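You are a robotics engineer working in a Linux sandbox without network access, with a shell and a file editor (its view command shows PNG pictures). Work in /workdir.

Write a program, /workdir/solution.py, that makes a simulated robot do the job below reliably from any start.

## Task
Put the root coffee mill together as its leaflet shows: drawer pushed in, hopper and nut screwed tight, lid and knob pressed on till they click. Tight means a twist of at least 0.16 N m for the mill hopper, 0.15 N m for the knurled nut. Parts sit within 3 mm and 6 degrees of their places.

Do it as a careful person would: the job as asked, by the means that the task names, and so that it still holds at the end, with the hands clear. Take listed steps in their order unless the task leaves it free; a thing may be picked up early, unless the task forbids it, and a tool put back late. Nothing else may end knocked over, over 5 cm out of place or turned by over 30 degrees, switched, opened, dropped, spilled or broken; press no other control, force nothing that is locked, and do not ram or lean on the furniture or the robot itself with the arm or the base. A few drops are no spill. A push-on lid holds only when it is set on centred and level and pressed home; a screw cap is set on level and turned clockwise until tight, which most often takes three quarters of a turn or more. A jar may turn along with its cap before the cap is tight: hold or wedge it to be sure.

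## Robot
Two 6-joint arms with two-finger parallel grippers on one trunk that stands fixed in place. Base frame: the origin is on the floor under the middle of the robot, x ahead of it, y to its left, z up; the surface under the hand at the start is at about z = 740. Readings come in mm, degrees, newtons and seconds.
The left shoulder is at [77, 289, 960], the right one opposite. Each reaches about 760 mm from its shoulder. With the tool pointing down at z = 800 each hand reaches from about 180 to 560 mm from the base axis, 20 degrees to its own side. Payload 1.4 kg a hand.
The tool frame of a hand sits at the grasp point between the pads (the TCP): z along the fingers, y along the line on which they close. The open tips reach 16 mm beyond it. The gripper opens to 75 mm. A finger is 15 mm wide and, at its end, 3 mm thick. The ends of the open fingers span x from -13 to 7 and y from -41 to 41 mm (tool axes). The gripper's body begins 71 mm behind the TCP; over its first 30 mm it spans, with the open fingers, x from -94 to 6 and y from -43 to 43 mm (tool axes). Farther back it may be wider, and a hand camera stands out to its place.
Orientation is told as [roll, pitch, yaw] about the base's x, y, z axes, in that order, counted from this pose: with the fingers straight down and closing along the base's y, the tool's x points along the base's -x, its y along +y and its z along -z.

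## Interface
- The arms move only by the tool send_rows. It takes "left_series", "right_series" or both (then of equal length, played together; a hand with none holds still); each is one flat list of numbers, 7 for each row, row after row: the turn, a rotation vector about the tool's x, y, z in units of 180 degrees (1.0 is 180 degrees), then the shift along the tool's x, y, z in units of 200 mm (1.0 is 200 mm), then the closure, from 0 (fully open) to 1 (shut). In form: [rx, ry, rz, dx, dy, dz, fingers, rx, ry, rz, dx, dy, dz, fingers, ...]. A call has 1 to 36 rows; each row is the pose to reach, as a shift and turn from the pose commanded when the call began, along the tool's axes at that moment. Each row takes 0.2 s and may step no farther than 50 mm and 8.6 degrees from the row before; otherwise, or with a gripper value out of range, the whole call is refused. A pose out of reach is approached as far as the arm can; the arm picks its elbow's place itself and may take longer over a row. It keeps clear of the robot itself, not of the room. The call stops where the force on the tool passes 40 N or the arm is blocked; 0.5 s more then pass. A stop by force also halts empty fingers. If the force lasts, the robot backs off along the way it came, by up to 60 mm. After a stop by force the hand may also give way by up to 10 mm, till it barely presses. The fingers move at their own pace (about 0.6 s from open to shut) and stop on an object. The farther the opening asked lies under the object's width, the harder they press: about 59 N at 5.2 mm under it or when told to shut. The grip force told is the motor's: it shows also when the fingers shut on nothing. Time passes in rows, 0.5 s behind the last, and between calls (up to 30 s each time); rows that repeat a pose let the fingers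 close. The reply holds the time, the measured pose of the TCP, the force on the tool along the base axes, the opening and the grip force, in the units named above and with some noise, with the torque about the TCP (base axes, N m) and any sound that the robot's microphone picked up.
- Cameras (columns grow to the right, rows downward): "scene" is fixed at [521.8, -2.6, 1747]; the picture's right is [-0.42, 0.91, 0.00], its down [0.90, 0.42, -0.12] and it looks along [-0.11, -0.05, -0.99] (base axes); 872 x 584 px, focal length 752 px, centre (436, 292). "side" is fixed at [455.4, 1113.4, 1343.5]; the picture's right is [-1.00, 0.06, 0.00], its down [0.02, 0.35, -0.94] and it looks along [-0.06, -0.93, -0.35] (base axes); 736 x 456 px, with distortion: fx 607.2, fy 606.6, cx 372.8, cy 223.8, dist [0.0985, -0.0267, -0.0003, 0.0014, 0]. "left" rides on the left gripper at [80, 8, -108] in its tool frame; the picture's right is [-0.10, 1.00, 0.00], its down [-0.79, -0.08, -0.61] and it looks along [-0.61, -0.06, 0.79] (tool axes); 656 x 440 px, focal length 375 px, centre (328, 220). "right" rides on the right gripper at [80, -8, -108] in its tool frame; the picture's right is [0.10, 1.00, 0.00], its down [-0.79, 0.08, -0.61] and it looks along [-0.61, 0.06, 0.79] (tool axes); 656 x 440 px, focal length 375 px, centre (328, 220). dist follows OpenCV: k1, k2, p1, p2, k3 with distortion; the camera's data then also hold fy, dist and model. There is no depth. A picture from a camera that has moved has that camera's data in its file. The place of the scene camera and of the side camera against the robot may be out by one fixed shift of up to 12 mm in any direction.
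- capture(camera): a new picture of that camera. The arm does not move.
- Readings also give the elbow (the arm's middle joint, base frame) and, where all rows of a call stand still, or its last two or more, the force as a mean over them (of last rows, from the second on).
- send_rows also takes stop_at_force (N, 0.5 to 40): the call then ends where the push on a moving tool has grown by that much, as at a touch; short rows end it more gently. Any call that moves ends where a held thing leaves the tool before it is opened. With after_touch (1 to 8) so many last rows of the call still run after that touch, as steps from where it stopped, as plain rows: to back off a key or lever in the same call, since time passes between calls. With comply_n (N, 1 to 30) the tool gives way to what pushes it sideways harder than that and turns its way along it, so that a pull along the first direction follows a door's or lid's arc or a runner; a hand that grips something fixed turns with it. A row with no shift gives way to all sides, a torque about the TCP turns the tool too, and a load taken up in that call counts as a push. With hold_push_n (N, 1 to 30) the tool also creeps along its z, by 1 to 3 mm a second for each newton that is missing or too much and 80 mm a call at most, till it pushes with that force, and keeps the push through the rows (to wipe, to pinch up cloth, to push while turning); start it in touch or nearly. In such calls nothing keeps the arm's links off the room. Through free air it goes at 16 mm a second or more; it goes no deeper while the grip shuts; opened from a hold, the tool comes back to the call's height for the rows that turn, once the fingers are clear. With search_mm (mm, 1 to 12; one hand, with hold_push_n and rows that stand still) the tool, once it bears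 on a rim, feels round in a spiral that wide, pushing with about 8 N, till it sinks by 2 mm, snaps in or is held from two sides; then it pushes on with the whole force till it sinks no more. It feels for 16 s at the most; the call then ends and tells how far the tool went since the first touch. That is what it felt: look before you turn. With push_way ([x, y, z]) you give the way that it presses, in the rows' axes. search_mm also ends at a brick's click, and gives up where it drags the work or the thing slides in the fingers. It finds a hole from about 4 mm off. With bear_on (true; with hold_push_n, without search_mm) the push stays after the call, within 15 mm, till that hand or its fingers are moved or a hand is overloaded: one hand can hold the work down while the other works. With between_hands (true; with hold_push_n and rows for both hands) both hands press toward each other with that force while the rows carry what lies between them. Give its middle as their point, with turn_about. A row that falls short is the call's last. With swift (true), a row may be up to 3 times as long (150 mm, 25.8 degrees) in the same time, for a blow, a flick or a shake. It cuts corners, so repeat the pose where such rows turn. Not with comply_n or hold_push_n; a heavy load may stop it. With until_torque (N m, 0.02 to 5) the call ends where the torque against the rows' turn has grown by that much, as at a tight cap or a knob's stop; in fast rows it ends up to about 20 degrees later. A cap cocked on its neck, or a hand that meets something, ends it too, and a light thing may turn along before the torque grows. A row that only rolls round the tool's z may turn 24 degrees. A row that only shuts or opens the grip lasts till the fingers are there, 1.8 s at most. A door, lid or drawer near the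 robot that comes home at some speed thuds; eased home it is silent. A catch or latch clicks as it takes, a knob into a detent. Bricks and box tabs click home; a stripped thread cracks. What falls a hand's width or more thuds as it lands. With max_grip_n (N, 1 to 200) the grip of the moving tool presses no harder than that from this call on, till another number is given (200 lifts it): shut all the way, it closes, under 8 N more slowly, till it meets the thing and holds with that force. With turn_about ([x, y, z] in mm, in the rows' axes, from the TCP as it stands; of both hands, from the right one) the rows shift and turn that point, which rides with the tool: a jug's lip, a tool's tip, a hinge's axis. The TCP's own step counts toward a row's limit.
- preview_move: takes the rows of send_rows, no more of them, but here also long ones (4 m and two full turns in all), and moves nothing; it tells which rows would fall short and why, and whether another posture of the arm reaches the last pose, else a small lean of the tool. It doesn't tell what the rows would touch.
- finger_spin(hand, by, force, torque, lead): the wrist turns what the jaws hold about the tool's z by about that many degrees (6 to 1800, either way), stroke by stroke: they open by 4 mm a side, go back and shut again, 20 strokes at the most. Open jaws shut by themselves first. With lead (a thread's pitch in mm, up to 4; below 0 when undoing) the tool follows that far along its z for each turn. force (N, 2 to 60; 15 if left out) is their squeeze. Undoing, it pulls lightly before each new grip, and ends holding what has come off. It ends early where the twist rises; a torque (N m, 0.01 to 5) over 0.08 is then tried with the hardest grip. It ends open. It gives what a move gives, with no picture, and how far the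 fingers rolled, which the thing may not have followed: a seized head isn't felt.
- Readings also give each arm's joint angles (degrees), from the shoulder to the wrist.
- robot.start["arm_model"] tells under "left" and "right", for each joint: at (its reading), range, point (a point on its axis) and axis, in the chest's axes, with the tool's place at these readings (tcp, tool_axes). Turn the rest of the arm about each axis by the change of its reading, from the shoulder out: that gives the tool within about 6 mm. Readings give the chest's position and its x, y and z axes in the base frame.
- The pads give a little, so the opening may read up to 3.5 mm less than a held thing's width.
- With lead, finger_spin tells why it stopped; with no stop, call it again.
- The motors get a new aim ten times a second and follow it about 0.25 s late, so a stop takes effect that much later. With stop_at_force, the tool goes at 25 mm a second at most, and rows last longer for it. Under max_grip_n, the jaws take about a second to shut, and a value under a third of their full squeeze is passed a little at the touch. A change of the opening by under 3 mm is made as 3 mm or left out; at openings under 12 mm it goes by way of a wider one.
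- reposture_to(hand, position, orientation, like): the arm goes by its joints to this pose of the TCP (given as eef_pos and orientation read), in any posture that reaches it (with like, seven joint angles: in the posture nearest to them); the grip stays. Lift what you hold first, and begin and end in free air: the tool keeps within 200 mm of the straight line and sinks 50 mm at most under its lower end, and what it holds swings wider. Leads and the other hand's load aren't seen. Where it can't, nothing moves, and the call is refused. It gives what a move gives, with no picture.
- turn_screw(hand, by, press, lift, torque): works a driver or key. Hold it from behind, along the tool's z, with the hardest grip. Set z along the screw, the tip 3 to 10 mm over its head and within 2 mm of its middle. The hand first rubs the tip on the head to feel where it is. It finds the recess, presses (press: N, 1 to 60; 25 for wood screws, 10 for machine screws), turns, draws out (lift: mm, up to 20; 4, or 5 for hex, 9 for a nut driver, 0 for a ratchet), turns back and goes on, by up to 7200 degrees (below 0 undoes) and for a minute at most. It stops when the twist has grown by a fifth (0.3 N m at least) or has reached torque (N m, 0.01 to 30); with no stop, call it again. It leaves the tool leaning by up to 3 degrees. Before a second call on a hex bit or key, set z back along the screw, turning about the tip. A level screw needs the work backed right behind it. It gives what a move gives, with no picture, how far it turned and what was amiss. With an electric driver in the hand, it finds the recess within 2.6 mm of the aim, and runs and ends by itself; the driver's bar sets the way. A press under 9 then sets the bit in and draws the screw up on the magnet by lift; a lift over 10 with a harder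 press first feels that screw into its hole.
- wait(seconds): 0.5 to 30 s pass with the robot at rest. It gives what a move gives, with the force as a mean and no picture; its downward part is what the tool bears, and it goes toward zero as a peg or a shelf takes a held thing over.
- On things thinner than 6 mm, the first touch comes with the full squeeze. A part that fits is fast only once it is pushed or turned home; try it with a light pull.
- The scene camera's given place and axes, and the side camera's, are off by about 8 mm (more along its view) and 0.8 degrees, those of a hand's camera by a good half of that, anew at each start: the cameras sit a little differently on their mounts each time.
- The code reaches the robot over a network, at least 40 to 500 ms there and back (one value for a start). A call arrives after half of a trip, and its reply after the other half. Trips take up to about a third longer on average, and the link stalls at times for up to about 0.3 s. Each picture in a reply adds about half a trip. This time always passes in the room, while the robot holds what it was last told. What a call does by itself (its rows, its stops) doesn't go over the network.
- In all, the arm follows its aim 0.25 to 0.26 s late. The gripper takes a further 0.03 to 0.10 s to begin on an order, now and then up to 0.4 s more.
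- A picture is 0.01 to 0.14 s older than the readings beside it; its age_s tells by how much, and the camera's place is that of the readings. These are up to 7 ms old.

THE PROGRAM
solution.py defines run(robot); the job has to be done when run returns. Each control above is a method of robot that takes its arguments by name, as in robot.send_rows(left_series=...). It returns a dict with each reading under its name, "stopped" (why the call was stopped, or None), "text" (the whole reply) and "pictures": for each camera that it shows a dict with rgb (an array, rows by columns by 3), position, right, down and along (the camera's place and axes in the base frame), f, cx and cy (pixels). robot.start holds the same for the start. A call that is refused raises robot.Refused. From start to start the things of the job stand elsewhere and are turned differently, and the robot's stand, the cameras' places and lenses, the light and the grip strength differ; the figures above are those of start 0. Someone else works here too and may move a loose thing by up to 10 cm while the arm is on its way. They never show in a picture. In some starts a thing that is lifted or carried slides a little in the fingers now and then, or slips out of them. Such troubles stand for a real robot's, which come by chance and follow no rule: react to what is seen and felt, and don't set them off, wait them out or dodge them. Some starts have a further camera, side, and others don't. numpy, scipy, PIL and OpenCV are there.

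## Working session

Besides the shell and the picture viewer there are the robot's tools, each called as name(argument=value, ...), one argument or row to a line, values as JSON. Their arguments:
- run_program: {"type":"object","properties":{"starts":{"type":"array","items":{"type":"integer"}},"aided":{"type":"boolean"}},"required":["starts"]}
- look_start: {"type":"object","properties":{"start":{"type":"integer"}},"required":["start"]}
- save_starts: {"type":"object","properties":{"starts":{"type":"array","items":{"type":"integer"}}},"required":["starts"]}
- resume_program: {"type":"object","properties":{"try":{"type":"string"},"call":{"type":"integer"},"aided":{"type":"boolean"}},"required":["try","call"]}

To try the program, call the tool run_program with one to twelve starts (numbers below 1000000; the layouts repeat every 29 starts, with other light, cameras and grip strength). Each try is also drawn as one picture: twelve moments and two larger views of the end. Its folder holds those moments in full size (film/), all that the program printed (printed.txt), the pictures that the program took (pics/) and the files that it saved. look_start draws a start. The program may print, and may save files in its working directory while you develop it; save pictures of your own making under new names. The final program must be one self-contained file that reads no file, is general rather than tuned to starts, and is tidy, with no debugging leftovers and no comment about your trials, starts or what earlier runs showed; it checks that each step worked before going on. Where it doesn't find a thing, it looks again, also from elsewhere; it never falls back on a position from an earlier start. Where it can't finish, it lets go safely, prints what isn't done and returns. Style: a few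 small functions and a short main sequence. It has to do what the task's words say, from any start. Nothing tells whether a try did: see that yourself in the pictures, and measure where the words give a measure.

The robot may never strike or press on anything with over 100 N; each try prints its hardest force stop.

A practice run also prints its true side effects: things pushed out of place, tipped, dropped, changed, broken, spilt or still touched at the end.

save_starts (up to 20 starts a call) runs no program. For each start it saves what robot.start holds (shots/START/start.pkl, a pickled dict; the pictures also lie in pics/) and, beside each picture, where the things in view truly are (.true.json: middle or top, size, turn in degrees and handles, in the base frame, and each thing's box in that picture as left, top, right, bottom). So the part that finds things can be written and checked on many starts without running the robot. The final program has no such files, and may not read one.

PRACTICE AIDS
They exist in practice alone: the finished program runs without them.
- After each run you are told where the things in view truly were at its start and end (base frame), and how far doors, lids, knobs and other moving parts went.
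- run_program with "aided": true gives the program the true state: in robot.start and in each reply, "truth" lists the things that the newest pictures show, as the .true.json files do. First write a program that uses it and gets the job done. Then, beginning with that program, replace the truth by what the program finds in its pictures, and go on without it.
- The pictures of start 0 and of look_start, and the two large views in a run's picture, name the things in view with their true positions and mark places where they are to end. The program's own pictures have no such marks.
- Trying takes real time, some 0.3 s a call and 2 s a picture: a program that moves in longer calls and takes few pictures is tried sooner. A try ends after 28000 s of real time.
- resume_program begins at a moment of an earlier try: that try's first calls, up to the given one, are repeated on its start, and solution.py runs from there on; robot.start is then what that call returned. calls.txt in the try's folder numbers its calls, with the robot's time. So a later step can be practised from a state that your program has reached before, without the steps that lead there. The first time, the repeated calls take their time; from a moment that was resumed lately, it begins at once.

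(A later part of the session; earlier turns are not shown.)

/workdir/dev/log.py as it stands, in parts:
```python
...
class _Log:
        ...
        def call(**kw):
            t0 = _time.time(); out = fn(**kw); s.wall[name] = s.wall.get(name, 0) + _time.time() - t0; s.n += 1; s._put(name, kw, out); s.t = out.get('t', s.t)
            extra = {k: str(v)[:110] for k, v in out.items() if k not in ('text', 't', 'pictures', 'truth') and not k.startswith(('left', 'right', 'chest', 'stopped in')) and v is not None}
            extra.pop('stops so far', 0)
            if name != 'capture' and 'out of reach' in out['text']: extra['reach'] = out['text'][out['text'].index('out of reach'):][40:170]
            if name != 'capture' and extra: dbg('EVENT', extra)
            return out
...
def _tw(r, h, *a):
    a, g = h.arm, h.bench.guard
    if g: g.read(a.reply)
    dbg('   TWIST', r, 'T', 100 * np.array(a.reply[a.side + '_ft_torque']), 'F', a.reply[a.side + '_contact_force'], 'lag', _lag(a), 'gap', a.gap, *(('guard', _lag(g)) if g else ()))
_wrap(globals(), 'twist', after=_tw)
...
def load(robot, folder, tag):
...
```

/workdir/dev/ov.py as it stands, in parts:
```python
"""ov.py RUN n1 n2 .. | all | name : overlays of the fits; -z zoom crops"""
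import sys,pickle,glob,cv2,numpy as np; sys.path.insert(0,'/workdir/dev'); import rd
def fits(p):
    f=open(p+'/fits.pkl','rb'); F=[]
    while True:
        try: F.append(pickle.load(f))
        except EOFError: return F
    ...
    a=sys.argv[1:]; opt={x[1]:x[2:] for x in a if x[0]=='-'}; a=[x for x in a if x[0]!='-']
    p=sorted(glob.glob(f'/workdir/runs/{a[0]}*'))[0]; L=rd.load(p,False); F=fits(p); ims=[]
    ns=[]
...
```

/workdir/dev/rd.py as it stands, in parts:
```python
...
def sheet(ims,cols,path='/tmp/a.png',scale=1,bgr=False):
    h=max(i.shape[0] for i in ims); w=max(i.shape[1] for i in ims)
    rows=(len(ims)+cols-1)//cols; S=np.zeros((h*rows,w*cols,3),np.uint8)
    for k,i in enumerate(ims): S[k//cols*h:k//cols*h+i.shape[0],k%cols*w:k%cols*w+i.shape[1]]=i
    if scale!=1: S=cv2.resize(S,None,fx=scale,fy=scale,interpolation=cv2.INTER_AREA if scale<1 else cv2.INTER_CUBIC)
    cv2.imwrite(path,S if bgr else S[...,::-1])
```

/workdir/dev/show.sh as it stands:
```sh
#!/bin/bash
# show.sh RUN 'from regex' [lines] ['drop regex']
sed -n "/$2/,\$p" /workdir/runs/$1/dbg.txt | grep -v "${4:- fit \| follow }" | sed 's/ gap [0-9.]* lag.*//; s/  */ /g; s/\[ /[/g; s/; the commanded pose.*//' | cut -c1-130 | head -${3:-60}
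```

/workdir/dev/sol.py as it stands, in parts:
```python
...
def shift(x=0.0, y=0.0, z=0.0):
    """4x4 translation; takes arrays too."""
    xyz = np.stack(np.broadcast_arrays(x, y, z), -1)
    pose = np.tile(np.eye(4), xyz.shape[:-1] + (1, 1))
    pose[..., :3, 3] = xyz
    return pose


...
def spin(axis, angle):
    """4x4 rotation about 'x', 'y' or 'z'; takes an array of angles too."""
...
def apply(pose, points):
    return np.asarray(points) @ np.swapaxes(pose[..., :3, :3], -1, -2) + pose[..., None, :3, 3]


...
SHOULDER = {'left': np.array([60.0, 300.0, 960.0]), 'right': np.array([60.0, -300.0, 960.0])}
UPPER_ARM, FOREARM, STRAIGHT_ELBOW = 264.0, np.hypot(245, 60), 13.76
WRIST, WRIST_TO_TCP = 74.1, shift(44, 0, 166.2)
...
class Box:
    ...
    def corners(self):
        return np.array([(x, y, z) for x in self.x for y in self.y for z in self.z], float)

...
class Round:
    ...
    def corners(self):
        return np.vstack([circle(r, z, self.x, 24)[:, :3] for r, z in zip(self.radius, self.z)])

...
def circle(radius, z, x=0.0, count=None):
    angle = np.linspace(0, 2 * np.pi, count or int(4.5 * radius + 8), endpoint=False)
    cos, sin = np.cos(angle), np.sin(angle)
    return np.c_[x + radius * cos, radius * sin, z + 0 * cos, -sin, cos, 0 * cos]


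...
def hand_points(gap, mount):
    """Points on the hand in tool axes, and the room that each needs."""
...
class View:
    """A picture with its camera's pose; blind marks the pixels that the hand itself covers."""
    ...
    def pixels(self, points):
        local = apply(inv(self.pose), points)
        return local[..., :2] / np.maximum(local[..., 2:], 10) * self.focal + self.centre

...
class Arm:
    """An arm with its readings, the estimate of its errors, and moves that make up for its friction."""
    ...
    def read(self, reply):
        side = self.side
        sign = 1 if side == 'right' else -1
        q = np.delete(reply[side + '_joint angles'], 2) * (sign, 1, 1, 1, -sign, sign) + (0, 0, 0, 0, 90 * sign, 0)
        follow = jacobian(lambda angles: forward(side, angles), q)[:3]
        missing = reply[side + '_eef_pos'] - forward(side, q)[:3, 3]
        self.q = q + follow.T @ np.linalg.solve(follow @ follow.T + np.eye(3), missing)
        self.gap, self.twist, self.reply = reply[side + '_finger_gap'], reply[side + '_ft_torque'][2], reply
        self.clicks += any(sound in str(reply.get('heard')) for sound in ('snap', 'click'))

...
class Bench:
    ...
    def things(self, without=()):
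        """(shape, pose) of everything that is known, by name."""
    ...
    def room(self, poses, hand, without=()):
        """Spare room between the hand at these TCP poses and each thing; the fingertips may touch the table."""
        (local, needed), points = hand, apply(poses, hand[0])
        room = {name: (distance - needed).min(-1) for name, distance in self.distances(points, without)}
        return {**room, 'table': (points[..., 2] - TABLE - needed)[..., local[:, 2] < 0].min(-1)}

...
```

run_program(
  starts=[7,5,13,18,0,9,21,25],
)

```text
start 7: the program ran to its end; ended at 1419 s after 461 calls; force stops 0; side effects: none; picture: runs/035_start7/film.png
truly, at the start (base frame, mm): mill drawer middle [427.0, -162.0, 758.0], turned -10.0 degrees; burr spindle middle [474.0, -268.0, 794.0], turned -166.0 degrees; ring burr middle [543.0, 6.0, 748.0], turned -86.0 degrees; spacer ring middle [672.0, -116.0, 744.0], turned -37.0 degrees; mill crank middle [518.0, 131.0, 753.0], turned -25.0 degrees; mill hopper middle [654.0, 17.0, 765.0], turned -94.0 degrees; hopper lid middle [363.0, -300.0, 749.0], turned -169.0 degrees; knurled nut middle [284.0, -32.0, 748.0], turned -166.0 degrees; crank knob middle [439.0, 67.0, 754.0], turned 171.0 degrees; roof peg middle [252.0, -380.0, 760.0], turned -135.0 degrees; spindle block middle [474.0, -268.0, 748.0], turned -166.0 degrees; peg block middle [235.0, -397.0, 751.0], turned -135.0 degrees; roof peg middle [218.0, -414.0, 760.0], turned -135.0 degrees; leaf drying tray middle [136.0, -305.0, 751.0], turned -135.0 degrees; vent cowl middle [277.0, -475.0, 755.0], turned -135.0 degrees; coffee mill leaflet middle [676.0, -308.0, 873.0], turned -138.0 degrees
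truly, at the end (base frame, mm): mill drawer middle [551.0, -97.0, 770.0], turned -135.0 degrees; burr spindle middle [564.0, -111.0, 856.0], turned -148.0 degrees; ring burr middle [564.0, -111.0, 828.0], turned -87.0 degrees; spacer ring middle [661.0, -111.0, 744.0], turned -38.0 degrees; mill crank middle [518.0, 131.0, 753.0], turned -25.0 degrees; mill hopper middle [564.0, -111.0, 845.0], turned 30.0 degrees; hopper lid middle [564.0, -111.0, 874.0], turned -169.0 degrees; knurled nut middle [284.0, -32.0, 748.0], turned -166.0 degrees; crank knob middle [439.0, 67.0, 754.0], turned 171.0 degrees; root drying tray middle [153.0, -507.0, 751.0], turned -135.0 degrees; roof peg middle [218.0, -414.0, 760.0], turned -135.0 degrees; vent cowl middle [277.0, -475.0, 755.0], turned -135.0 degrees; peg block middle [235.0, -397.0, 751.0], turned -135.0 degrees; roof peg middle [252.0, -380.0, 760.0], turned -135.0 degrees; leaf drying tray middle [136.0, -305.0, 751.0], turned -135.0 degrees; drying safe leaflet middle [227.0, -863.0, 873.0], turned -135.0 degrees
truly, parts that move: yellow mailer right inner wall turns from 90 (shut) to 0 (open) degrees: 0 at the start, 0 to 0 on the way, 0 at the end; yellow mailer right wall top turns from 90 (shut) to 0 (open) degrees: 0 at the start, 0 to 0 on the way, 0 at the end
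Trouble with the spacer: the fingers missed the spacer
Trouble with the spacer: there is no way to take the spacer
Trouble with the spacer: there is no way to take the spacer
Trouble with the spacer: there is no way to take the spacer
Trouble with the spacer: there is no way to take the spacer
Trouble with the spacer: there is no way to take the spacer
Trouble with the spacer: there is no way to take the spacer
Trouble with the spacer: there is no way to take the spacer
Trouble with the spacer: there is no way to take the spacer
Trouble with the spacer: there is no way to take the spacer
Trouble with the spacer: there is no way to take the spacer
Trouble with the spacer: there is no way to take the spacer
Trouble with the spacer: there is no way to take the spacer
Trouble with the spacer: there is no way to take the spacer
Not done: spacer, crank, nut, knob

start 5: the program ran to its end; ended at 1018 s after 335 calls; force stops 10, the hardest at 42 N; side effects: none; picture: runs/035_start5/film.png
truly, at the start (base frame, mm): mill drawer middle [527.0, 46.0, 758.0], turned 173.0 degrees; burr spindle middle [398.0, -218.0, 794.0], turned -137.0 degrees; ring burr middle [291.0, -146.0, 748.0], turned 138.0 degrees; spacer ring middle [447.0, -375.0, 744.0], turned -132.0 degrees; mill crank middle [417.0, -294.0, 753.0], turned 63.0 degrees; mill hopper middle [661.0, -66.0, 765.0], turned 131.0 degrees; hopper lid middle [430.0, -78.0, 749.0], turned 52.0 degrees; knurled nut middle [618.0, -115.0, 748.0], turned -143.0 degrees; crank knob middle [321.0, -235.0, 754.0], turned 76.0 degrees; roof peg middle [216.0, -416.0, 760.0], turned -135.0 degrees; spindle block middle [398.0, -218.0, 748.0], turned -137.0 degrees; peg block middle [199.0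, -433.0, 751.0], turned -135.0 degrees; roof peg middle [182.0, -450.0, 760.0], turned -135.0 degrees; leaf drying tray middle [100.0, -341.0, 751.0], turned -135.0 degrees; vent cowl middle [242.0, -511.0, 755.0], turned -135.0 degrees; root drying tray middle [118.0, -542.0, 751.0], turned -135.0 degrees
truly, at the end (base frame, mm): mill drawer middle [515.0, -133.0, 770.0], turned -135.0 degrees; burr spindle middle [529.0, -146.0, 856.0], turned -135.0 degrees; ring burr middle [529.0, -147.0, 828.0], turned 108.0 degrees; spacer ring middle [447.0, -375.0, 744.0], turned -132.0 degrees; mill crank middle [417.0, -294.0, 753.0], turned 63.0 degrees; mill hopper middle [661.0, -66.0, 765.0], turned 131.0 degrees; hopper lid middle [344.0, -43.0, 749.0], turned 67.0 degrees; knurled nut middle [618.0, -115.0, 748.0], turned -143.0 degrees; crank knob middle [321.0, -235.0, 754.0], turned 76.0 degrees; roof peg middle [182.0, -450.0, 760.0], turned -135.0 degrees; root drying tray middle [118.0, -542.0, 751.0], turned -135.0 degrees; roof peg middle [216.0, -416.0, 760.0], turned -135.0 degrees; vent cowl middle [242.0, -511.0, 755.0], turned -135.0 degrees; peg block middle [199.0, -433.0, 751.0], turned -135.0 degrees; flower drying tray middle [-6.0, -447.0, 751.0], turned -135.0 degrees; leaf drying tray middle [100.0, -341.0, 751.0], turned -135.0 degrees
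truly, parts that move: yellow mailer right inner wall turns from 90 (shut) to 0 (open) degrees: 0 at the start, 0 to 0 on the way, 0 at the end; yellow mailer right wall top turns from 90 (shut) to 0 (open) degrees: 0 at the start, 0 to 0 on the way, 0 at the end; yellow mailer right back ear turns from 90 (shut) to 0 (open) degrees: 0 at the start, 0 to 0 on the way, 0 at the end
 did not arrive: stopped in row 12 (right hand): the arm was blocked (hand on something outside); the commanded pose is now the measured one
Trouble with the hopper: the right arm did not arrive: stopped in row 10 (right hand): the force on the tool passed its limit at 40 N (the readings are from after the stop); the commanded pose is now the measured one
Trouble with the hopper: the right arm did not arrive: stopped in row 11 (right hand): the arm was blocked (hand on something outside); the commanded pose is now the measured one
Trouble with the hopper: the right arm did not arrive: stopped in row 10 (right hand): the force on the tool passed its limit at 40 N (the readings are from after the stop); the commanded pose is now the measured one
Trouble with the hopper: the right arm did not arrive: stopped in row 10 (right hand): the force on the tool passed its limit at 40 N (the readings are from after the stop); the commanded pose is now the measured one
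Trouble with the hopper: the right arm did not arrive: stopped in row 10 (right hand): the force on the tool passed its limit at 42 N (the readings are from after the stop); the commanded pose is now the measured one
Trouble with the hopper: the right arm did not arrive: stopped in row 11 (right hand): the force on the tool passed its limit at 40 N (the readings are from after the stop); the commanded pose is now the measured one
Trouble with the hopper: the right arm did not arrive: stopped in row 12 (right hand): the arm was blocked (hand on something outside); the commanded pose is now the measured one
Trouble with the hopper: the right arm did not arrive: stopped in row 10 (right hand): the force on the tool passed its limit at 40 N (the readings are from after the stop); the commanded pose is now the measured one
Trouble with the hopper: the right arm did not arrive: stopped in row 10 (right hand): the force on the tool passed its limit at 40 N (the readings are from after the stop); the commanded pose is now the measured one
Trouble with the hopper: the right arm did not arrive: stopped in row 10 (right hand): the force on the tool passed its limit at 41 N (the readings are from after the stop); the commanded pose is now the measured one
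Trouble with the hopper: the right arm did not arrive: stopped in row 11 (right hand): the force on the tool passed its limit at 40 N (the readings are from after the stop); the commanded pose is now the measured one
Not done: hopper, lid, spacer, crank, nut, knob

start 13: the program ran to its end; ended at 994 s after 279 calls; force stops 0; side effects: none; picture: runs/035_start13/film.png
truly, at the start (base frame, mm): mill drawer middle [556.0, 115.0, 758.0], turned -55.0 degrees; burr spindle middle [388.0, -169.0, 794.0], turned -137.0 degrees; ring burr middle [435.0, -247.0, 748.0], turned 114.0 degrees; spacer ring middle [293.0, -234.0, 744.0], turned -64.0 degrees; mill crank middle [228.0, -123.0, 753.0], turned 74.0 degrees; mill hopper middle [656.0, 58.0, 765.0], turned 172.0 degrees; hopper lid middle [345.0, 1.0, 749.0], turned 14.0 degrees; knurled nut middle [398.0, -94.0, 748.0], turned -137.0 degrees; crank knob middle [618.0, -87.0, 754.0], turned 18.0 degrees; spindle block middle [388.0, -169.0, 748.0], turned -137.0 degrees; roof peg middle [216.0, -345.0, 760.0], turned -135.0 degrees; peg block middle [199.0, -362.0, 751.0], turned -135.0 degrees; roof peg middle [182.0, -379.0, 760.0], turned -135.0 degrees; vent cowl middle [242.0, -440.0, 755.0], turned -135.0 degrees; leaf drying tray middle [100.0, -270.0, 751.0], turned -135.0 degrees; coffee mill leaflet middle [700.0, -238.0, 873.0], turned -126.0 degrees
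truly, at the end (base frame, mm): mill drawer middle [515.0, -63.0, 770.0], turned -135.0 degrees; burr spindle middle [528.0, -75.0, 856.0], turned 135.0 degrees; ring burr middle [444.0, -247.0, 759.0], turned 77.0 degrees; spacer ring middle [293.0, -234.0, 744.0], turned -64.0 degrees; mill crank middle [228.0, -123.0, 753.0], turned 74.0 degrees; mill hopper middle [656.0, 58.0, 765.0], turned 172.0 degrees; hopper lid middle [345.0, 1.0, 749.0], turned 14.0 degrees; knurled nut middle [398.0, -94.0, 748.0], turned -137.0 degrees; crank knob middle [618.0, -87.0, 754.0], turned 18.0 degrees; root drying tray middle [118.0, -472.0, 751.0], turned -135.0 degrees; roof peg middle [182.0, -379.0, 760.0], turned -135.0 degrees; vent cowl middle [242.0, -440.0, 755.0], turned -135.0 degrees; peg block middle [199.0, -362.0, 751.0], turned -135.0 degrees; roof peg middle [216.0, -345.0, 760.0], turned -135.0 degrees; drying safe leaflet middle [191.0, -828.0, 873.0], turned -135.0 degrees; leaf drying tray middle [100.0, -270.0, 751.0], turned -135.0 degrees
truly, parts that move: yellow mailer right inner wall turns from 90 (shut) to 0 (open) degrees: 0 at the start, 0 to 0 on the way, 0 at the end
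Trouble with the burr: the right arm did not arrive: stopped in row 6 (right hand): the held thing left the tool; the commanded pose is now the measured one
Trouble with the burr: there is no way to take the burr
Trouble with the burr: there is no way to take the burr
Trouble with the burr: there is no way to take the burr
Trouble with the burr: there is no way to take the burr
Trouble with the burr: there is no way to take the burr
Trouble with the burr: there is no way to take the burr
Trouble with the burr: there is no way to take the burr
Trouble with the burr: there is no way to take the burr
Trouble with the burr: there is no way to take the burr
Trouble with the burr: there is no way to take the burr
Trouble with the burr: there is no way to take the burr
Trouble with the burr: there is no way to take the burr
Trouble with the burr: there is no way to take the burr
Not done: burr, hopper, lid, spacer, crank, nut, knob

start 18: the program ran to its end; ended at 997 s after 313 calls; force stops 10, the hardest at 41 N; side effects: none; picture: runs/035_start18/film.png
truly, at the start (base frame, mm): mill drawer middle [631.0, 57.0, 758.0], turned 45.0 degrees; burr spindle middle [423.0, -307.0, 794.0], turned -146.0 degrees; ring burr middle [448.0, -41.0, 748.0], turned -3.0 degrees; spacer ring middle [225.0, -143.0, 744.0], turned 5.0 degrees; mill crank middle [382.0, -110.0, 753.0], turned 156.0 degrees; mill hopper middle [754.0, -90.0, 765.0], turned -67.0 degrees; hopper lid middle [558.0, -255.0, 749.0], turned -131.0 degrees; knurled nut middle [548.0, 44.0, 748.0], turned 167.0 degrees; crank knob middle [408.0, 64.0, 754.0], turned 79.0 degrees; spindle block middle [423.0, -307.0, 748.0], turned -146.0 degrees; roof peg middle [216.0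, -416.0, 760.0], turned -135.0 degrees; peg block middle [199.0, -433.0, 751.0], turned -135.0 degrees; roof peg middle [182.0, -450.0, 760.0], turned -135.0 degrees; leaf drying tray middle [100.0, -341.0, 751.0], turned -135.0 degrees; vent cowl middle [242.0, -511.0, 755.0], turned -135.0 degrees; root drying tray middle [118.0, -542.0, 751.0], turned -135.0 degrees
truly, at the end (base frame, mm): mill drawer middle [515.0, -133.0, 770.0], turned -135.0 degrees; burr spindle middle [525.0, -146.0, 856.0], turned -135.0 degrees; ring burr middle [528.0, -146.0, 828.0], turned -19.0 degrees; spacer ring middle [225.0, -143.0, 744.0], turned 5.0 degrees; mill crank middle [382.0, -110.0, 753.0], turned 156.0 degrees; mill hopper middle [752.0, -94.0, 765.0], turned -67.0 degrees; hopper lid middle [558.0, -255.0, 749.0], turned -131.0 degrees; knurled nut middle [548.0, 44.0, 748.0], turned 167.0 degrees; crank knob middle [408.0, 64.0, 754.0], turned 79.0 degrees; wrapped soap middle [769.0, 144.0, 749.0], turned -50.0 degrees; coffee mill leaflet middle [734.0, -350.0, 873.0], turned -131.0 degrees; root coffee carton middle [663.0, 243.0, 750.0], turned -38.0 degrees; yellow mailer right inner wall middle [777.0, 275.0, 741.0], turned to 0.0 degrees (shut 90.0, open 0.0); yellow mailer right lid wing middle [957.0, 218.0, 741.0], turned to 0.0 degrees (shut 90.0, open 0.0); spindle block middle [422.0, -307.0, 748.0], turned -146.0 degrees; yellow mailer right back ear middle [890.0, 271.0, 741.0], turned to 0.0 degrees (shut 90.0, open 0.0)
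truly, parts that move: yellow mailer right inner wall turns from 90 (shut) to 0 (open) degrees: 0 at the start, 0 to 0 on the way, 0 at the end; yellow mailer right wall top turns from 90 (shut) to 0 (open) degrees: 0 at the start, 0 to 0 on the way, 0 at the end; yellow mailer right lid wing turns from 90 (shut) to 0 (open) degrees: 0 at the start, 0 to 0 on the way, 0 at the end; yellow mailer right back ear turns from 90 (shut) to 0 (open) degrees: 0 at the start, 0 to 0 on the way, 0 at the end
id not arrive: out of reach
Trouble with the hopper: the right arm did not arrive: out of reach
Trouble with the hopper: the right arm did not arrive: stopped in row 3 (right hand): the force on the tool passed its limit at 40 N (the readings are from after the stop); the commanded pose is now the measured one
Trouble with the hopper: the right arm did not arrive: stopped in row 7 (right hand): the arm was blocked (hand on something outside); the commanded pose is now the measured one
Trouble with the hopper: the right arm did not arrive: out of reach
Trouble with the hands: the right arm did not arrive: stopped in row 3 (right hand): the arm was blocked (hand on something outside); the commanded pose is now the measured one
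Trouble with the hands: the right arm did not arrive: out of reach
Trouble with the hands: the right arm did not arrive: out of reach
Trouble with the hands: the right arm did not arrive: out of reach
Trouble with the hands: the right arm did not arrive: stopped in row 3 (right hand): the force on the tool passed its limit at 40 N (the readings are from after the stop); the commanded pose is now the measured one
Trouble with the hands: the right arm did not arrive: stopped in row 5 (right hand): the arm was blocked (hand on something outside); the commanded pose is now the measured one
Trouble with the hands: the right arm did not arrive: out of reach
Trouble with the hands: the right arm did not arrive: stopped in row 6 (right hand): the arm was blocked (hand on something outside); the commanded pose is now the measured one
Trouble with the hands: the right arm did not arrive: stopped in row 6 (right hand): the arm was blocked (hand on something outside); the commanded pose is now the measured one
Trouble with the hands: the right arm did not arrive: stopped in row 6 (right hand): the arm was blocked (hand on something outside); the commanded pose is now the measured one
Trouble with the hands: the right arm did not arrive: out of reach
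Trouble with the hands: the right arm did not arrive: stopped in row 7 (right hand): the arm was blocked (hand on something outside); the commanded pose is now the measured one
Trouble with the hands: the right arm did not arrive: out of reach
Trouble with the hands: the right arm did not arrive: stopped in row 3 (right hand): the force on the tool passed its limit at 40 N (the readings are from after the stop); the commanded pose is now the measured one
Not done: hopper, lid, spacer, crank, nut, knob

start 0: the program ran to its end; ended at 2075 s after 732 calls; force stops 0; side effects: none; picture: runs/035_start0/film.png
truly, at the start (base frame, mm): mill drawer middle [452.0, 117.0, 758.0], turned -143.0 degrees; burr spindle middle [376.0, -180.0, 794.0], turned -166.0 degrees; ring burr middle [597.0, -118.0, 748.0], turned 80.0 degrees; spacer ring middle [425.0, 39.0, 744.0], turned -42.0 degrees; mill crank middle [332.0, 39.0, 753.0], turned 14.0 degrees; mill hopper middle [651.0, -40.0, 765.0], turned -172.0 degrees; hopper lid middle [403.0, -62.0, 749.0], turned -170.0 degrees; knurled nut middle [280.0, -126.0, 748.0], turned 88.0 degrees; crank knob middle [581.0, 102.0, 754.0], turned -159.0 degrees; spindle block middle [376.0, -180.0, 748.0], turned -166.0 degrees; roof peg middle [181.0, -380.0, 760.0], turned -135.0 degrees; peg block middle [164.0, -397.0, 751.0], turned -135.0 degrees; coffee mill leaflet middle [665.0, -279.0, 873.0], turned -131.0 degrees; vent cowl middle [206.0, -475.0, 755.0], turned -135.0 degrees; root coffee carton middle [627.0, 278.0, 750.0], turned -38.0 degrees
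truly, at the end (base frame, mm): mill drawer middle [480.0, -97.0, 770.0], turned -135.0 degrees; burr spindle middle [493.0, -111.0, 856.0], turned 37.0 degrees; ring burr middle [493.0, -111.0, 828.0], turned 81.0 degrees; spacer ring middle [493.0, -111.0, 887.0], turned -62.0 degrees; mill crank middle [469.0, -134.0, 905.0], turned -136.0 degrees; mill hopper middle [493.0, -111.0, 845.0], turned -63.0 degrees; hopper lid middle [493.0, -111.0, 874.0], turned 140.0 degrees; knurled nut middle [492.0, -111.0, 909.0], turned -145.0 degrees; crank knob middle [446.0, -157.0, 915.0], turned -110.0 degrees; root drying tray middle [83.0, -507.0, 751.0], turned -135.0 degrees; vent cowl middle [206.0, -475.0, 755.0], turned -135.0 degrees; roof peg middle [181.0, -380.0, 760.0], turned -135.0 degrees; peg block middle [164.0, -397.0, 751.0], turned -135.0 degrees; drying safe leaflet middle [156.0, -863.0, 873.0], turned -135.0 degrees
truly, parts that move: yellow mailer right inner wall turns from 90 (shut) to 0 (open) degrees: 0 at the start, 0 to 0 on the way, 0 at the end; yellow mailer right wall top turns from 90 (shut) to 0 (open) degrees: 0 at the start, 0 to 0 on the way, 0 at the end; yellow mailer right lid wing turns from 90 (shut) to 0 (open) degrees: 0 at the start, 0 to 0 on the way, 0 at the end; yellow mailer right outer wall turns from 90 (shut) to 0 (open) degrees: -0 at the start, -0 to -0 on the way, -0 at the end
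The mill is put together.

start 9: the program ran to its end; ended at 2114 s after 704 calls; force stops 0; side effects: none; picture: runs/035_start9/film.png
truly, at the start (base frame, mm): mill drawer middle [537.0, 79.0, 758.0], turned -68.0 degrees; burr spindle middle [388.0, -200.0, 794.0], turned -161.0 degrees; ring burr middle [418.0, 160.0, 748.0], turned 65.0 degrees; spacer ring middle [424.0, -102.0, 744.0], turned -90.0 degrees; mill crank middle [535.0, -209.0, 753.0], turned -92.0 degrees; mill hopper middle [670.0, 113.0, 765.0], turned -33.0 degrees; hopper lid middle [380.0, -4.0, 749.0], turned 162.0 degrees; knurled nut middle [470.0, -14.0, 748.0], turned 133.0 degrees; crank knob middle [504.0, 213.0, 754.0], turned -54.0 degrees; spindle block middle [388.0, -200.0, 748.0], turned -161.0 degrees; roof peg middle [216.0, -345.0, 760.0], turned -135.0 degrees; leaf drying tray middle [100.0, -270.0, 751.0], turned -135.0 degrees; peg block middle [199.0, -362.0, 751.0], turned -135.0 degrees; roof peg middle [182.0, -379.0, 760.0], turned -135.0 degrees; vent cowl middle [242.0, -440.0, 755.0], turned -135.0 degrees
truly, at the end (base frame, mm): mill drawer middle [516.0, -62.0, 770.0], turned -135.0 degrees; burr spindle middle [528.0, -76.0, 856.0], turned -144.0 degrees; ring burr middle [528.0, -76.0, 828.0], turned 50.0 degrees; spacer ring middle [528.0, -76.0, 887.0], turned -94.0 degrees; mill crank middle [505.0, -98.0, 905.0], turned -136.0 degrees; mill hopper middle [528.0, -76.0, 845.0], turned 40.0 degrees; hopper lid middle [528.0, -76.0, 874.0], turned 146.0 degrees; knurled nut middle [528.0, -76.0, 909.0], turned -28.0 degrees; crank knob middle [481.0, -121.0, 915.0], turned -27.0 degrees; root drying tray middle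 [118.0, -472.0, 751.0], turned -135.0 degrees; roof peg middle [182.0, -379.0, 760.0], turned -135.0 degrees; vent cowl middle [242.0, -440.0, 755.0], turned -135.0 degrees; peg block middle [199.0, -362.0, 751.0], turned -135.0 degrees; roof peg middle [216.0, -345.0, 760.0], turned -135.0 degrees; flower drying tray middle [-6.0, -376.0, 751.0], turned -135.0 degrees; drying safe leaflet middle [191.0, -828.0, 873.0], turned -135.0 degrees
truly, parts that move: yellow mailer right inner wall turns from 90 (shut) to 0 (open) degrees: 0 at the start, 0 to 0 on the way, 0 at the end; yellow mailer right wall top turns from 90 (shut) to 0 (open) degrees: 0 at the start, 0 to 0 on the way, 0 at the end; yellow mailer right back ear turns from 90 (shut) to 0 (open) degrees: 0 at the start, 0 to 0 on the way, 0 at the end; yellow mailer right outer wall turns from 90 (shut) to 0 (open) degrees: -0 at the start, -0 to -0 on the way, -0 at the end; yellow mailer right front ear turns from 90 (shut) to 0 (open) degrees: -0 at the start, -0 to -0 on the way, -0 at the end; yellow mailer right lid wing turns from 90 (shut) to 0 (open) degrees: 0 at the start, 0 to 0 on the way, 0 at the end
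Trouble with the hopper: the left arm did not arrive: stopped in row 8 (left hand): the held thing left the tool; the commanded pose is now the measured one
The mill is put together.

start 21: the program ran to its end; ended at 788 s after 225 calls; force stops 0; side effects: none; picture: runs/035_start21/film.png
truly, at the start (base frame, mm): mill drawer middle [369.0, 71.0, 758.0], turned -146.0 degrees; burr spindle middle [473.0, -233.0, 794.0], turned -125.0 degrees; ring burr middle [221.0, -218.0, 748.0], turned 55.0 degrees; spacer ring middle [376.0, -78.0, 744.0], turned -161.0 degrees; mill crank middle [462.0, 5.0, 753.0], turned 149.0 degrees; mill hopper middle [594.0, -7.0, 765.0], turned 152.0 degrees; hopper lid middle [324.0, -276.0, 749.0], turned 154.0 degrees; knurled nut middle [556.0, -179.0, 748.0], turned 13.0 degrees; crank knob middle [292.0, -16.0, 754.0], turned 25.0 degrees; spindle block middle [473.0, -233.0, 748.0], turned -125.0 degrees; roof peg middle [181.0, -380.0, 760.0], turned -135.0 degrees; peg block middle [164.0, -397.0, 751.0], turned -135.0 degrees; roof peg middle [147.0, -414.0, 760.0], turned -135.0 degrees; vent cowl middle [206.0, -475.0, 755.0], turned -135.0 degrees; leaf drying tray middle [65.0, -305.0, 751.0], turned -135.0 degrees; coffee mill leaflet middle [667.0, -286.0, 873.0], turned -135.0 degrees
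truly, at the end (base frame, mm): mill drawer middle [480.0, -97.0, 770.0], turned -135.0 degrees; burr spindle middle [493.0, -111.0, 856.0], turned -105.0 degrees; ring burr middle [221.0, -218.0, 748.0], turned 55.0 degrees; spacer ring middle [376.0, -78.0, 744.0], turned -161.0 degrees; mill crank middle [462.0, 5.0, 753.0], turned 149.0 degrees; mill hopper middle [594.0, -7.0, 765.0], turned 152.0 degrees; hopper lid middle [324.0, -276.0, 749.0], turned 154.0 degrees; knurled nut middle [556.0, -179.0, 748.0], turned 13.0 degrees; crank knob middle [292.0, -16.0, 754.0], turned 25.0 degrees; roof peg middle [147.0, -414.0, 760.0], turned -135.0 degrees; vent cowl middle [206.0, -475.0, 755.0], turned -135.0 degrees; root drying tray middle [83.0, -507.0, 751.0], turned -135.0 degrees; roof peg middle [181.0, -380.0, 760.0], turned -135.0 degrees; peg block middle [164.0, -397.0, 751.0], turned -135.0 degrees; leaf drying tray middle [65.0, -305.0, 751.0], turned -135.0 degrees; drying safe leaflet middle [156.0, -863.0, 873.0], turned -135.0 degrees
Trouble with the burr: the right arm did not arrive: out of reach
Trouble with the burr: the right arm did not arrive: out of reach
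Trouble with the burr: the right arm did not arrive: out of reach
Trouble with the burr: the right arm did not arrive: out of reach
Trouble with the burr: the right arm did not arrive: out of reach
Trouble with the burr: the right arm did not arrive: out of reach
Trouble with the burr: the right arm did not arrive: out of reach
Trouble with the burr: the right arm did not arrive: out of reach
Trouble with the burr: the right arm did not arrive: out of reach
Trouble with the burr: the right arm did not arrive: out of reach
Trouble with the burr: the right arm did not arrive: out of reach
Trouble with the burr: the right arm did not arrive: out of reach
Trouble with the burr: the right arm did not arrive: out of reach
Trouble with the burr: the right arm did not arrive: out of reach
Not done: burr, hopper, lid, spacer, crank, nut, knob

start 25: the program ran to its end; ended at 1789 s after 592 calls; force stops 0; side effects: none; picture: runs/035_start25/film.png
truly, at the start (base frame, mm): mill drawer middle [573.0, 75.0, 758.0], turned 0.0 degrees; burr spindle middle [409.0, -311.0, 794.0], turned -168.0 degrees; ring burr middle [372.0, -85.0, 748.0], turned -81.0 degrees; spacer ring middle [327.0, -36.0, 744.0], turned -11.0 degrees; mill crank middle [307.0, -382.0, 753.0], turned -89.0 degrees; mill hopper middle [483.0, -25.0, 765.0], turned 72.0 degrees; hopper lid middle [348.0, -233.0, 749.0], turned 74.0 degrees; knurled nut middle [593.0, -78.0, 748.0], turned 49.0 degrees; crank knob middle [451.0, 131.0, 754.0], turned -95.0 degrees; spindle block middle [409.0, -311.0, 748.0], turned -168.0 degrees; roof peg middle [146.0, -416.0, 760.0], turned -135.0 degrees; peg block middle [129.0, -433.0, 751.0], turned -135.0 degrees; coffee mill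 leaflet middle [620.0, -372.0, 873.0], turned -142.0 degrees; vent cowl middle [171.0, -511.0, 755.0], turned -135.0 degrees
truly, at the end (base frame, mm): mill drawer middle [445.0, -133.0, 770.0], turned -135.0 degrees; burr spindle middle [457.0, -146.0, 856.0], turned 38.0 degrees; ring burr middle [458.0, -146.0, 828.0], turned -137.0 degrees; spacer ring middle [457.0, -146.0, 887.0], turned -25.0 degrees; mill crank middle [434.0, -169.0, 905.0], turned -135.0 degrees; mill hopper middle [457.0, -146.0, 845.0], turned -166.0 degrees; hopper lid middle [457.0, -146.0, 874.0], turned 88.0 degrees; knurled nut middle [457.0, -147.0, 909.0], turned -43.0 degrees; crank knob middle [411.0, -193.0, 915.0], turned -124.0 degrees; vent cowl middle [171.0, -511.0, 755.0], turned -135.0 degrees; roof peg middle [146.0, -416.0, 760.0], turned -135.0 degrees; peg block middle [129.0, -433.0, 751.0], turned -135.0 degrees; root drying tray middle [47.0, -542.0, 751.0], turned -135.0 degrees; flower drying tray middle [-76.0, -447.0, 751.0], turned -135.0 degrees; drying safe leaflet middle [121.0, -899.0, 873.0], turned -135.0 degrees
truly, parts that move: yellow mailer right inner wall turns from 90 (shut) to 0 (open) degrees: 0 at the start, 0 to 0 on the way, 0 at the end; yellow mailer right wall top turns from 90 (shut) to 0 (open) degrees: 0 at the start, 0 to 0 on the way, 0 at the end; yellow mailer right outer wall turns from 90 (shut) to 0 (open) degrees: -0 at the start, -0 to -0 on the way, -0 at the end; yellow mailer right back ear turns from 90 (shut) to 0 (open) degrees: 0 at the start, 0 to 0 on the way, 0 at the end; yellow mailer right front ear turns from 90 (shut) to 0 (open) degrees: -0 at the start, -0 to -0 on the way, -0 at the end
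The mill is put together.
```

```bash
cd /workdir; grep -h END runs/035*/dbg.txt | tr '\n' ' '; echo; dev/show.sh 035_start21 'STEP set_on burr' 10 ' fit ' | cut -c1-200;  grep -m2 "'reach'" runs/035_start21/dbg.txt; dev/show.sh 035_start5 'STEP screw_hopper' 16 ' fit '; dev/show.sh 035_start18 'STEP screw_hopper' 34 ' fit '
```

```text
[732] t=2075 END cpu 307 wall 2403 [279] t=994 END cpu 220 wall 859 [313] t=996 END cpu 99 wall 796 [225] t=788 END cpu 96 wall 610 [592] t=1788 END cpu 233 wall 1989 [335] t=1018 END cpu 117 wall 794 [461] t=1419 END cpu 254 wall 1342 [704] t=2114 END cpu 283 wall 2486 
[81] t=280 STEP set_on burr
[81] CARRY burr right pitch 0 0 cost 4.1 tip 7 SEAT
[82] EVENT {'reach': "rm can: row 17 (row 17: the arm would meet the robot's body; short by 3.0 mm and 1.0 degrees)\nright joints 
[82] TROUBLE the right arm did not arrive: out of reach
[82] t=286 recover
[84] EVENT {'reach': "rm can: row 1 (row 1: the arm would meet the robot's body; short by 5.0 mm and 1.0 degrees)\nright joints al
[85] follow r 8 miss [-0.5 -2.6 -1.4] 
[85] t=292 survey
[87] follow r 105 miss [0.9 -1.5 -2.7] 
[88] DOUBTFUL set()
[82] EVENT {'reach': "rm can: row 17 (row 17: the arm would meet the robot's body; short by 3.0 mm and 1.0 degrees)\nright joints allow a turn about the "}
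[84] EVENT {'reach': "rm can: row 1 (row 1: the arm would meet the robot's body; short by 5.0 mm and 1.0 degrees)\nright joints allow a turn about the to"}
[129] t=369 STEP screw_hopper hopper
[129] CARRY hopper right pitch 53 53 cost 5.0 tip 22 SEAT
[130] follow r 35 miss [1.6 -1.4 2.7] 
[131] t=374 take
[133] follow r 57 miss [1.8 -0.5 17.6] 
[135] follow r 5 miss [3.9 -1.8 45.7] 
[137] EVENT {'stopped': 'stopped in row 11 (right hand): the arm was blocked (hand on something outside)
[137] TROUBLE the right arm did not arrive: stopped in row 11 (right hand): the arm was blocked (hand on something outside)
[137] t=392 recover
[140] follow r 4 miss [-1.3 -0.2 -13.8] 
[140] t=400 survey
[142] follow r 102 miss [1.5 0.6 1.4] 
[143] DOUBTFUL set()
[143] CARRY hopper right pitch 53 53 cost 5.0 tip 22 SEAT
[145] follow r 96 miss [-1.4 2.3 4.2] 
[146] t=422 take
[194] t=672 STEP screw_hopper hopper
[194] CARRY hopper right pitch 63 63 cost 12.3 tip 35 ('aside', array([366.3, -1.6]), 0)
[195] follow r 12 miss [0.8 0.1 4.5] 
[196] t=678 take
[198] follow r 29 miss [1. -0.8 3.8] 
[200] follow r 6 miss [3.4 -0.4 9.1] 
[202] follow r 6 miss [1.1 -0. 1.1] 
[204] follow r 3 miss [-4.7 1.9 -12.9] 
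[205] follow r 1 miss [-0. 0.8 -3.1] 
[205] t=714 put_down
[206] EVENT {'stopped': 'stopped in row 6 (right hand): the force on the tool passed its limit at 40 N (the readings are from afte
[206] TROUBLE the right arm did not arrive: stopped in row 6 (right hand): the force on the tool passed its limit at 40 N (the rea
[206] t=716 recover
[208] follow r 3 miss [0.4 1. -25.1] 
[208] t=724 put_down
[209] follow r 5 miss [-5.2 1.4 7.3] 
[210] follow r 4 miss [-2. -2.9 3.8] contact
[213] follow r 2 miss [0.1 -1.4 2.1] 
[213] t=742 survey
[214] EVENT {'stopped': 'stopped in row 7 (right hand): the arm was blocked (hand on something outside)
[214] TROUBLE the right arm did not arrive: stopped in row 7 (right hand): the arm was blocked (hand on something outside)
[214] t=744 recover
[217] follow r 4 miss [0.2 0.6 -29.8] 
[217] t=754 survey
[218] EVENT {'stopped': 'stopped in row 7 (right hand): the arm was blocked (hand on something outside)
[218] TROUBLE the right arm did not arrive: stopped in row 7 (right hand): the arm was blocked (hand on something outside)
[218] t=757 recover
[221] follow r 5 miss [4. 0.7 -27.5] 
[221] t=766 survey
[222] EVENT {'reach': "rm can: row 4 (row 4: the arm is stretched; short by 10.0 mm and 0.0 degrees)\nright joints allow a turn ab
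[222] TROUBLE the right arm did not arrive: out of reach
[222] t=768 recover
[224] EVENT {'stopped': 'stopped in row 5 (right hand): the force on the tool passed its limit at 41 N (the readings are from afte
[225] follow r 8 miss [7.2 -0.4 -28.7] 
```

```bash
cd /workdir/dev; export OMP_NUM_THREADS=1; cat > plot.py <<'E'
"""plot.py RUN tag call..: hand (measured, at these calls) and the known things from above and from two sides"""
import sys; sys.path.insert(0,'/workdir/dev'); import ck, rd
G,h=ck.get(sys.argv[1],sys.argv[2]); globals().update(G); b=h.bench; L=rd.load('/workdir/runs/'+sys.argv[1],False); ims=[]
for n in map(int,sys.argv[3:]):
    kw,o=L[n][1:]; arm=h.arms['right_series' in kw]; arm.read(o); T=arm.pose; P=apply(T,hand_points(arm.gap,arm.mount)[0])
    print(n,arm.side,arm.q.round(),T[:3,3].round(),o[arm.side+'_contact_force'],o[arm.side+'_ft_torque'],{k:float(v[0].round()) for k,v in b.room(T[None],hand_points(arm.gap,arm.mount)).items() if v[0]<12})
    q=arm.q+arm.errors[:6]; A=shift(*SHOULDER[arm.side]+arm.errors[6:])@spin('z',q[0])@shift(20)@spin('y',q[1]); B=A@shift(z=UPPER_ARM)@spin('y',q[2]-90); C=B@shift(245,0,60); D=C@spin('y',q[3]-90)@shift(z=-WRIST)
    J=np.array([m[:3,3] for m in (A,B,B@shift(0,0,60),C,D)]); V=spin('z',-q[0])
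    for ax in ((0,1),(0,2)):
        im=np.full((420,560,3),255,np.uint8); ctr=apply(V,[T[:3,3]])[0]+(-130,0,90)
        px=lambda p:((apply(V,p)-ctr)[:,ax]*(1,-1)*1.1+(280,210)).astype(np.int32)
        for m,(sh,pose) in b.things().items():
            for s in sh: cv2.polylines(im,[cv2.convexHull(px(apply(pose,s.corners())))],True,(0,0,200) if m=='leaflet' else (90,90,90))
        for p in px(P): cv2.circle(im,tuple(map(int,p)),2,(200,0,0),-1)
        cv2.polylines(im,[px(J)],False,(0,160,0),3); cv2.putText(im,str(n),(3,14),0,0.5,(0,0,0),1); ims.append(im)
rd.sheet(ims,2,bgr=True)
E
python3 plot.py 035_start5 3 135 137; cp /tmp/a.png /tmp/b.png; python3 ov.py 035_start5 134 136 -k2
```

```text
135 right [ 27.  58.  67.   1. -23.  15.] [681. -73. 824.] [-14.5, -6.5, 18.0] [-0.26, 2.43, 0.26] {'mill': 1.0}
137 right [ 27.  60.  62.   7. -23.  15.] [681. -70. 820.] [-0.9, -0.3, 2.9] [-0.18, 0.84, -0.04] {'mill': 2.0}
```

View /tmp/b.png

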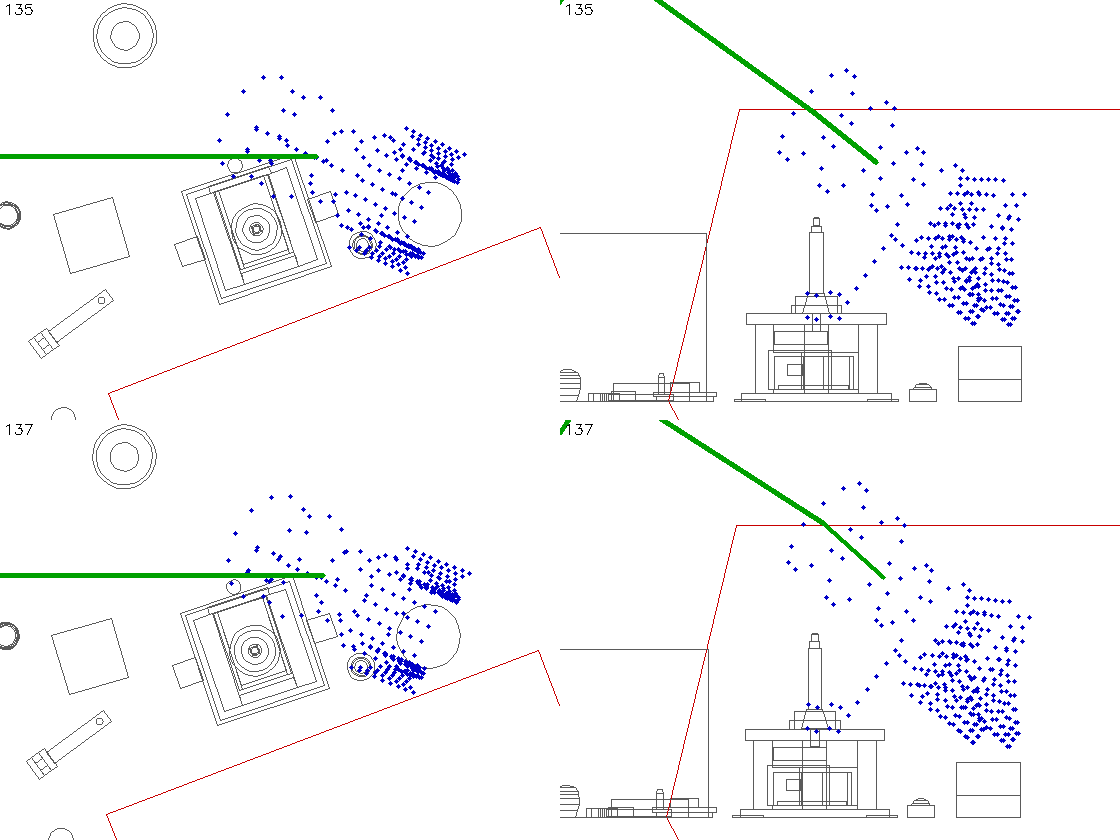

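View /tmp/a.png

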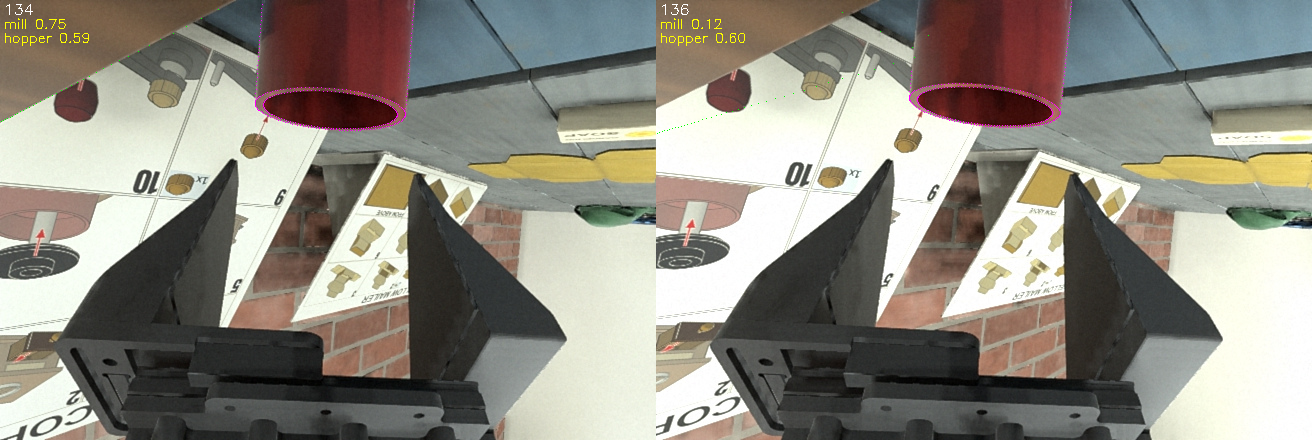

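```bash
cd /workdir/dev; export OMP_NUM_THREADS=1; python3 plot.py 035_start18 3 202 206 214
```

```text
202 right [17. 81. 37. -0. -1.  0.] [746. -97. 793.] [-2.6, -1.2, -0.6] [0.01, -0.03, -0.01] {'hopper': 5.0, 'spindle': 3.0}
206 right [17. 74. 44. -1. -0. -0.] [738. -95. 825.] [-11.4, -3.8, -1.6] [0.12, -0.54, 0.1] {'mill': 5.0}
214 right [17. 77. 36.  6. -1.  1.] [ 742. -103.  821.] [-2.6, 0.0, -4.8] [0.24, -0.97, 0.02] {'mill': 7.0}
```

View /tmp/a.png

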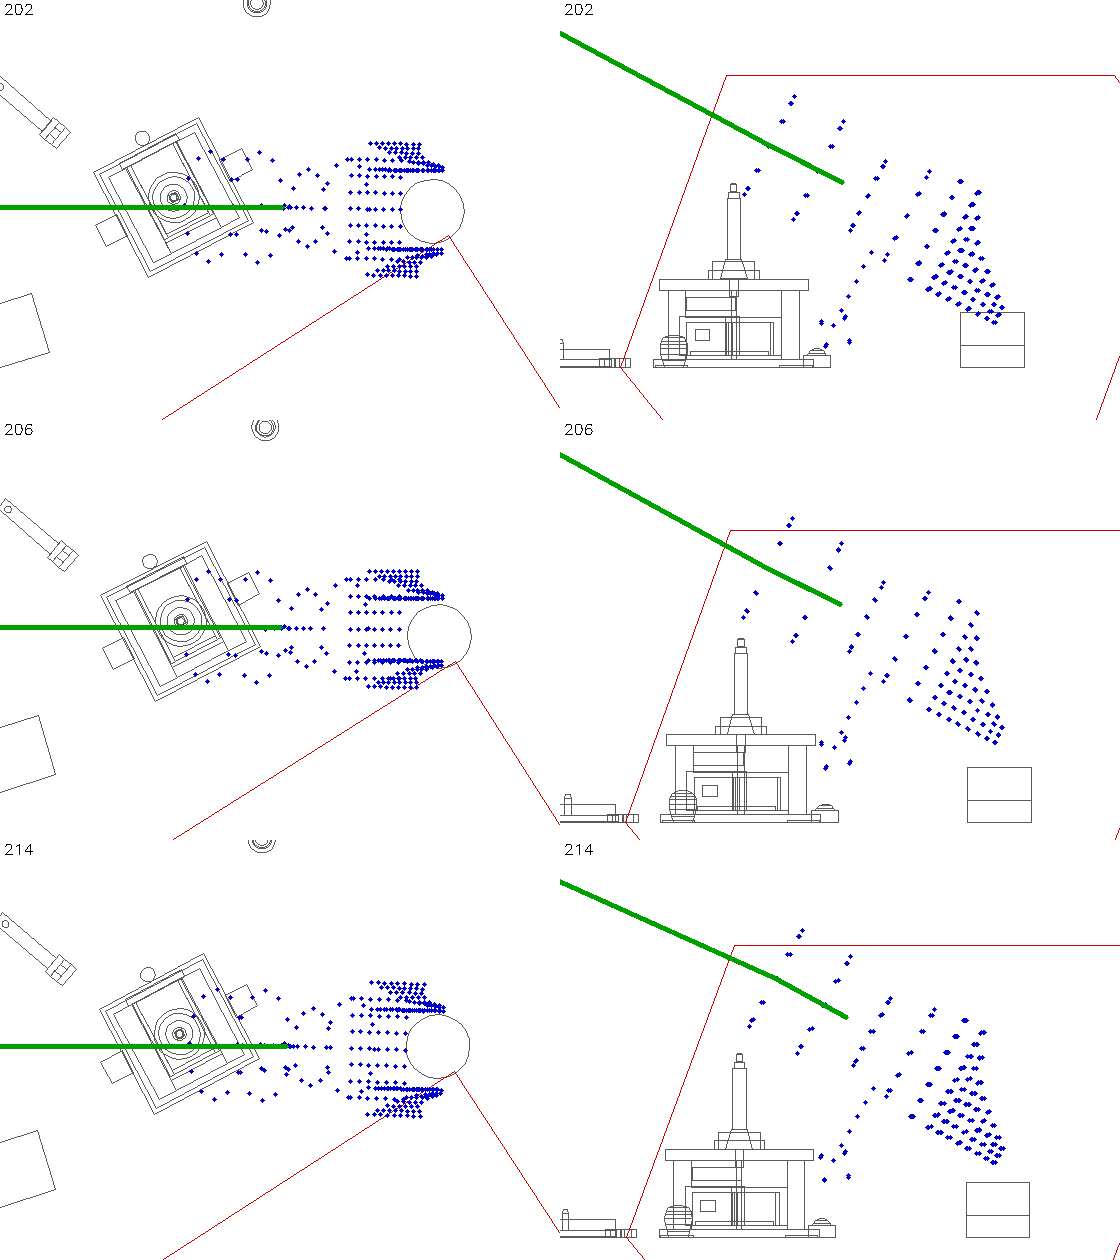

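```bash
cd /workdir/dev; export OMP_NUM_THREADS=1; cat > /tmp/p.py <<'E'
import sys,pickle; sys.path.insert(0,'/workdir/dev'); import rd, ov
from sol import *
for run,ns in (('035_start5',(134,136,150,152)),('035_start18',(199,201,203))):
    b=pickle.load(open(f'/workdir/runs/{run}/ck_3.pkl','rb'))['bench']; F=ov.fits('/workdir/runs/'+run)
    for n in ns:
        f=[f for f in F if f['n']==n]
        if not f: continue
        v=f[-1]['view']; c=inv(b['mill'])@v; print(run,n,'cam in mill',c[:3,3].round(1),'along',c[:3,2].round(2),'down',c[:3,1].round(2),'right',c[:3,0].round(2))
ims=[]
for s in (0,2,4,6,9,12):
    st=pickle.load(open(f'/workdir/shots/{s}/start.pkl','rb'))
    for cam in ('side',):
        if cam not in st['pictures']: continue
        pc=st['pictures'][cam]; v=View(pc); a=Arm(type('R',(),dict(start=st))(),'left'); T=a.pose
        c=v.pixels(apply(T,[(30,0,-90)]))[0]; z=2.6*norm(T[:3,3]-v.pose[:3,3])/1000*600/v.focal; M=np.array([[z,0,220-z*c[0]],[0,z,220-z*c[1]]]); o=cv2.warpAffine(pc['rgb'],M,(440,440),flags=cv2.INTER_CUBIC)
        for u in v.pixels(apply(T,hand_points(75,a.mount)[0][-14:]))*z+M[:,2]: cv2.circle(o,(int(u[0]),int(u[1])),1,(0,255,0),-1)
        ims.append(o)
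rd.sheet(ims,3)
E
python3 /tmp/p.py
```

```text
035_start5 134 cam in mill [ 64.5 -39.7  89.6] along [-0.65 -0.76  0.02] down [ 0.07 -0.03  1.  ] right [ 0.76 -0.65 -0.07]
035_start5 136 cam in mill [ 61.5 -39.2  86.1] along [-0.64 -0.76  0.03] down [ 0.09 -0.04  0.99] right [ 0.76 -0.64 -0.1 ]
035_start18 199 cam in mill [-66.4 -83.1  58.7] along [-0.43 -0.89  0.18] down [0.15 0.13 0.98] right [ 0.89 -0.45 -0.08]
035_start18 201 cam in mill [-68.1 -89.9  37.5] along [-0.43 -0.88  0.19] down [0.16 0.14 0.98] right [ 0.89 -0.45 -0.08]
```

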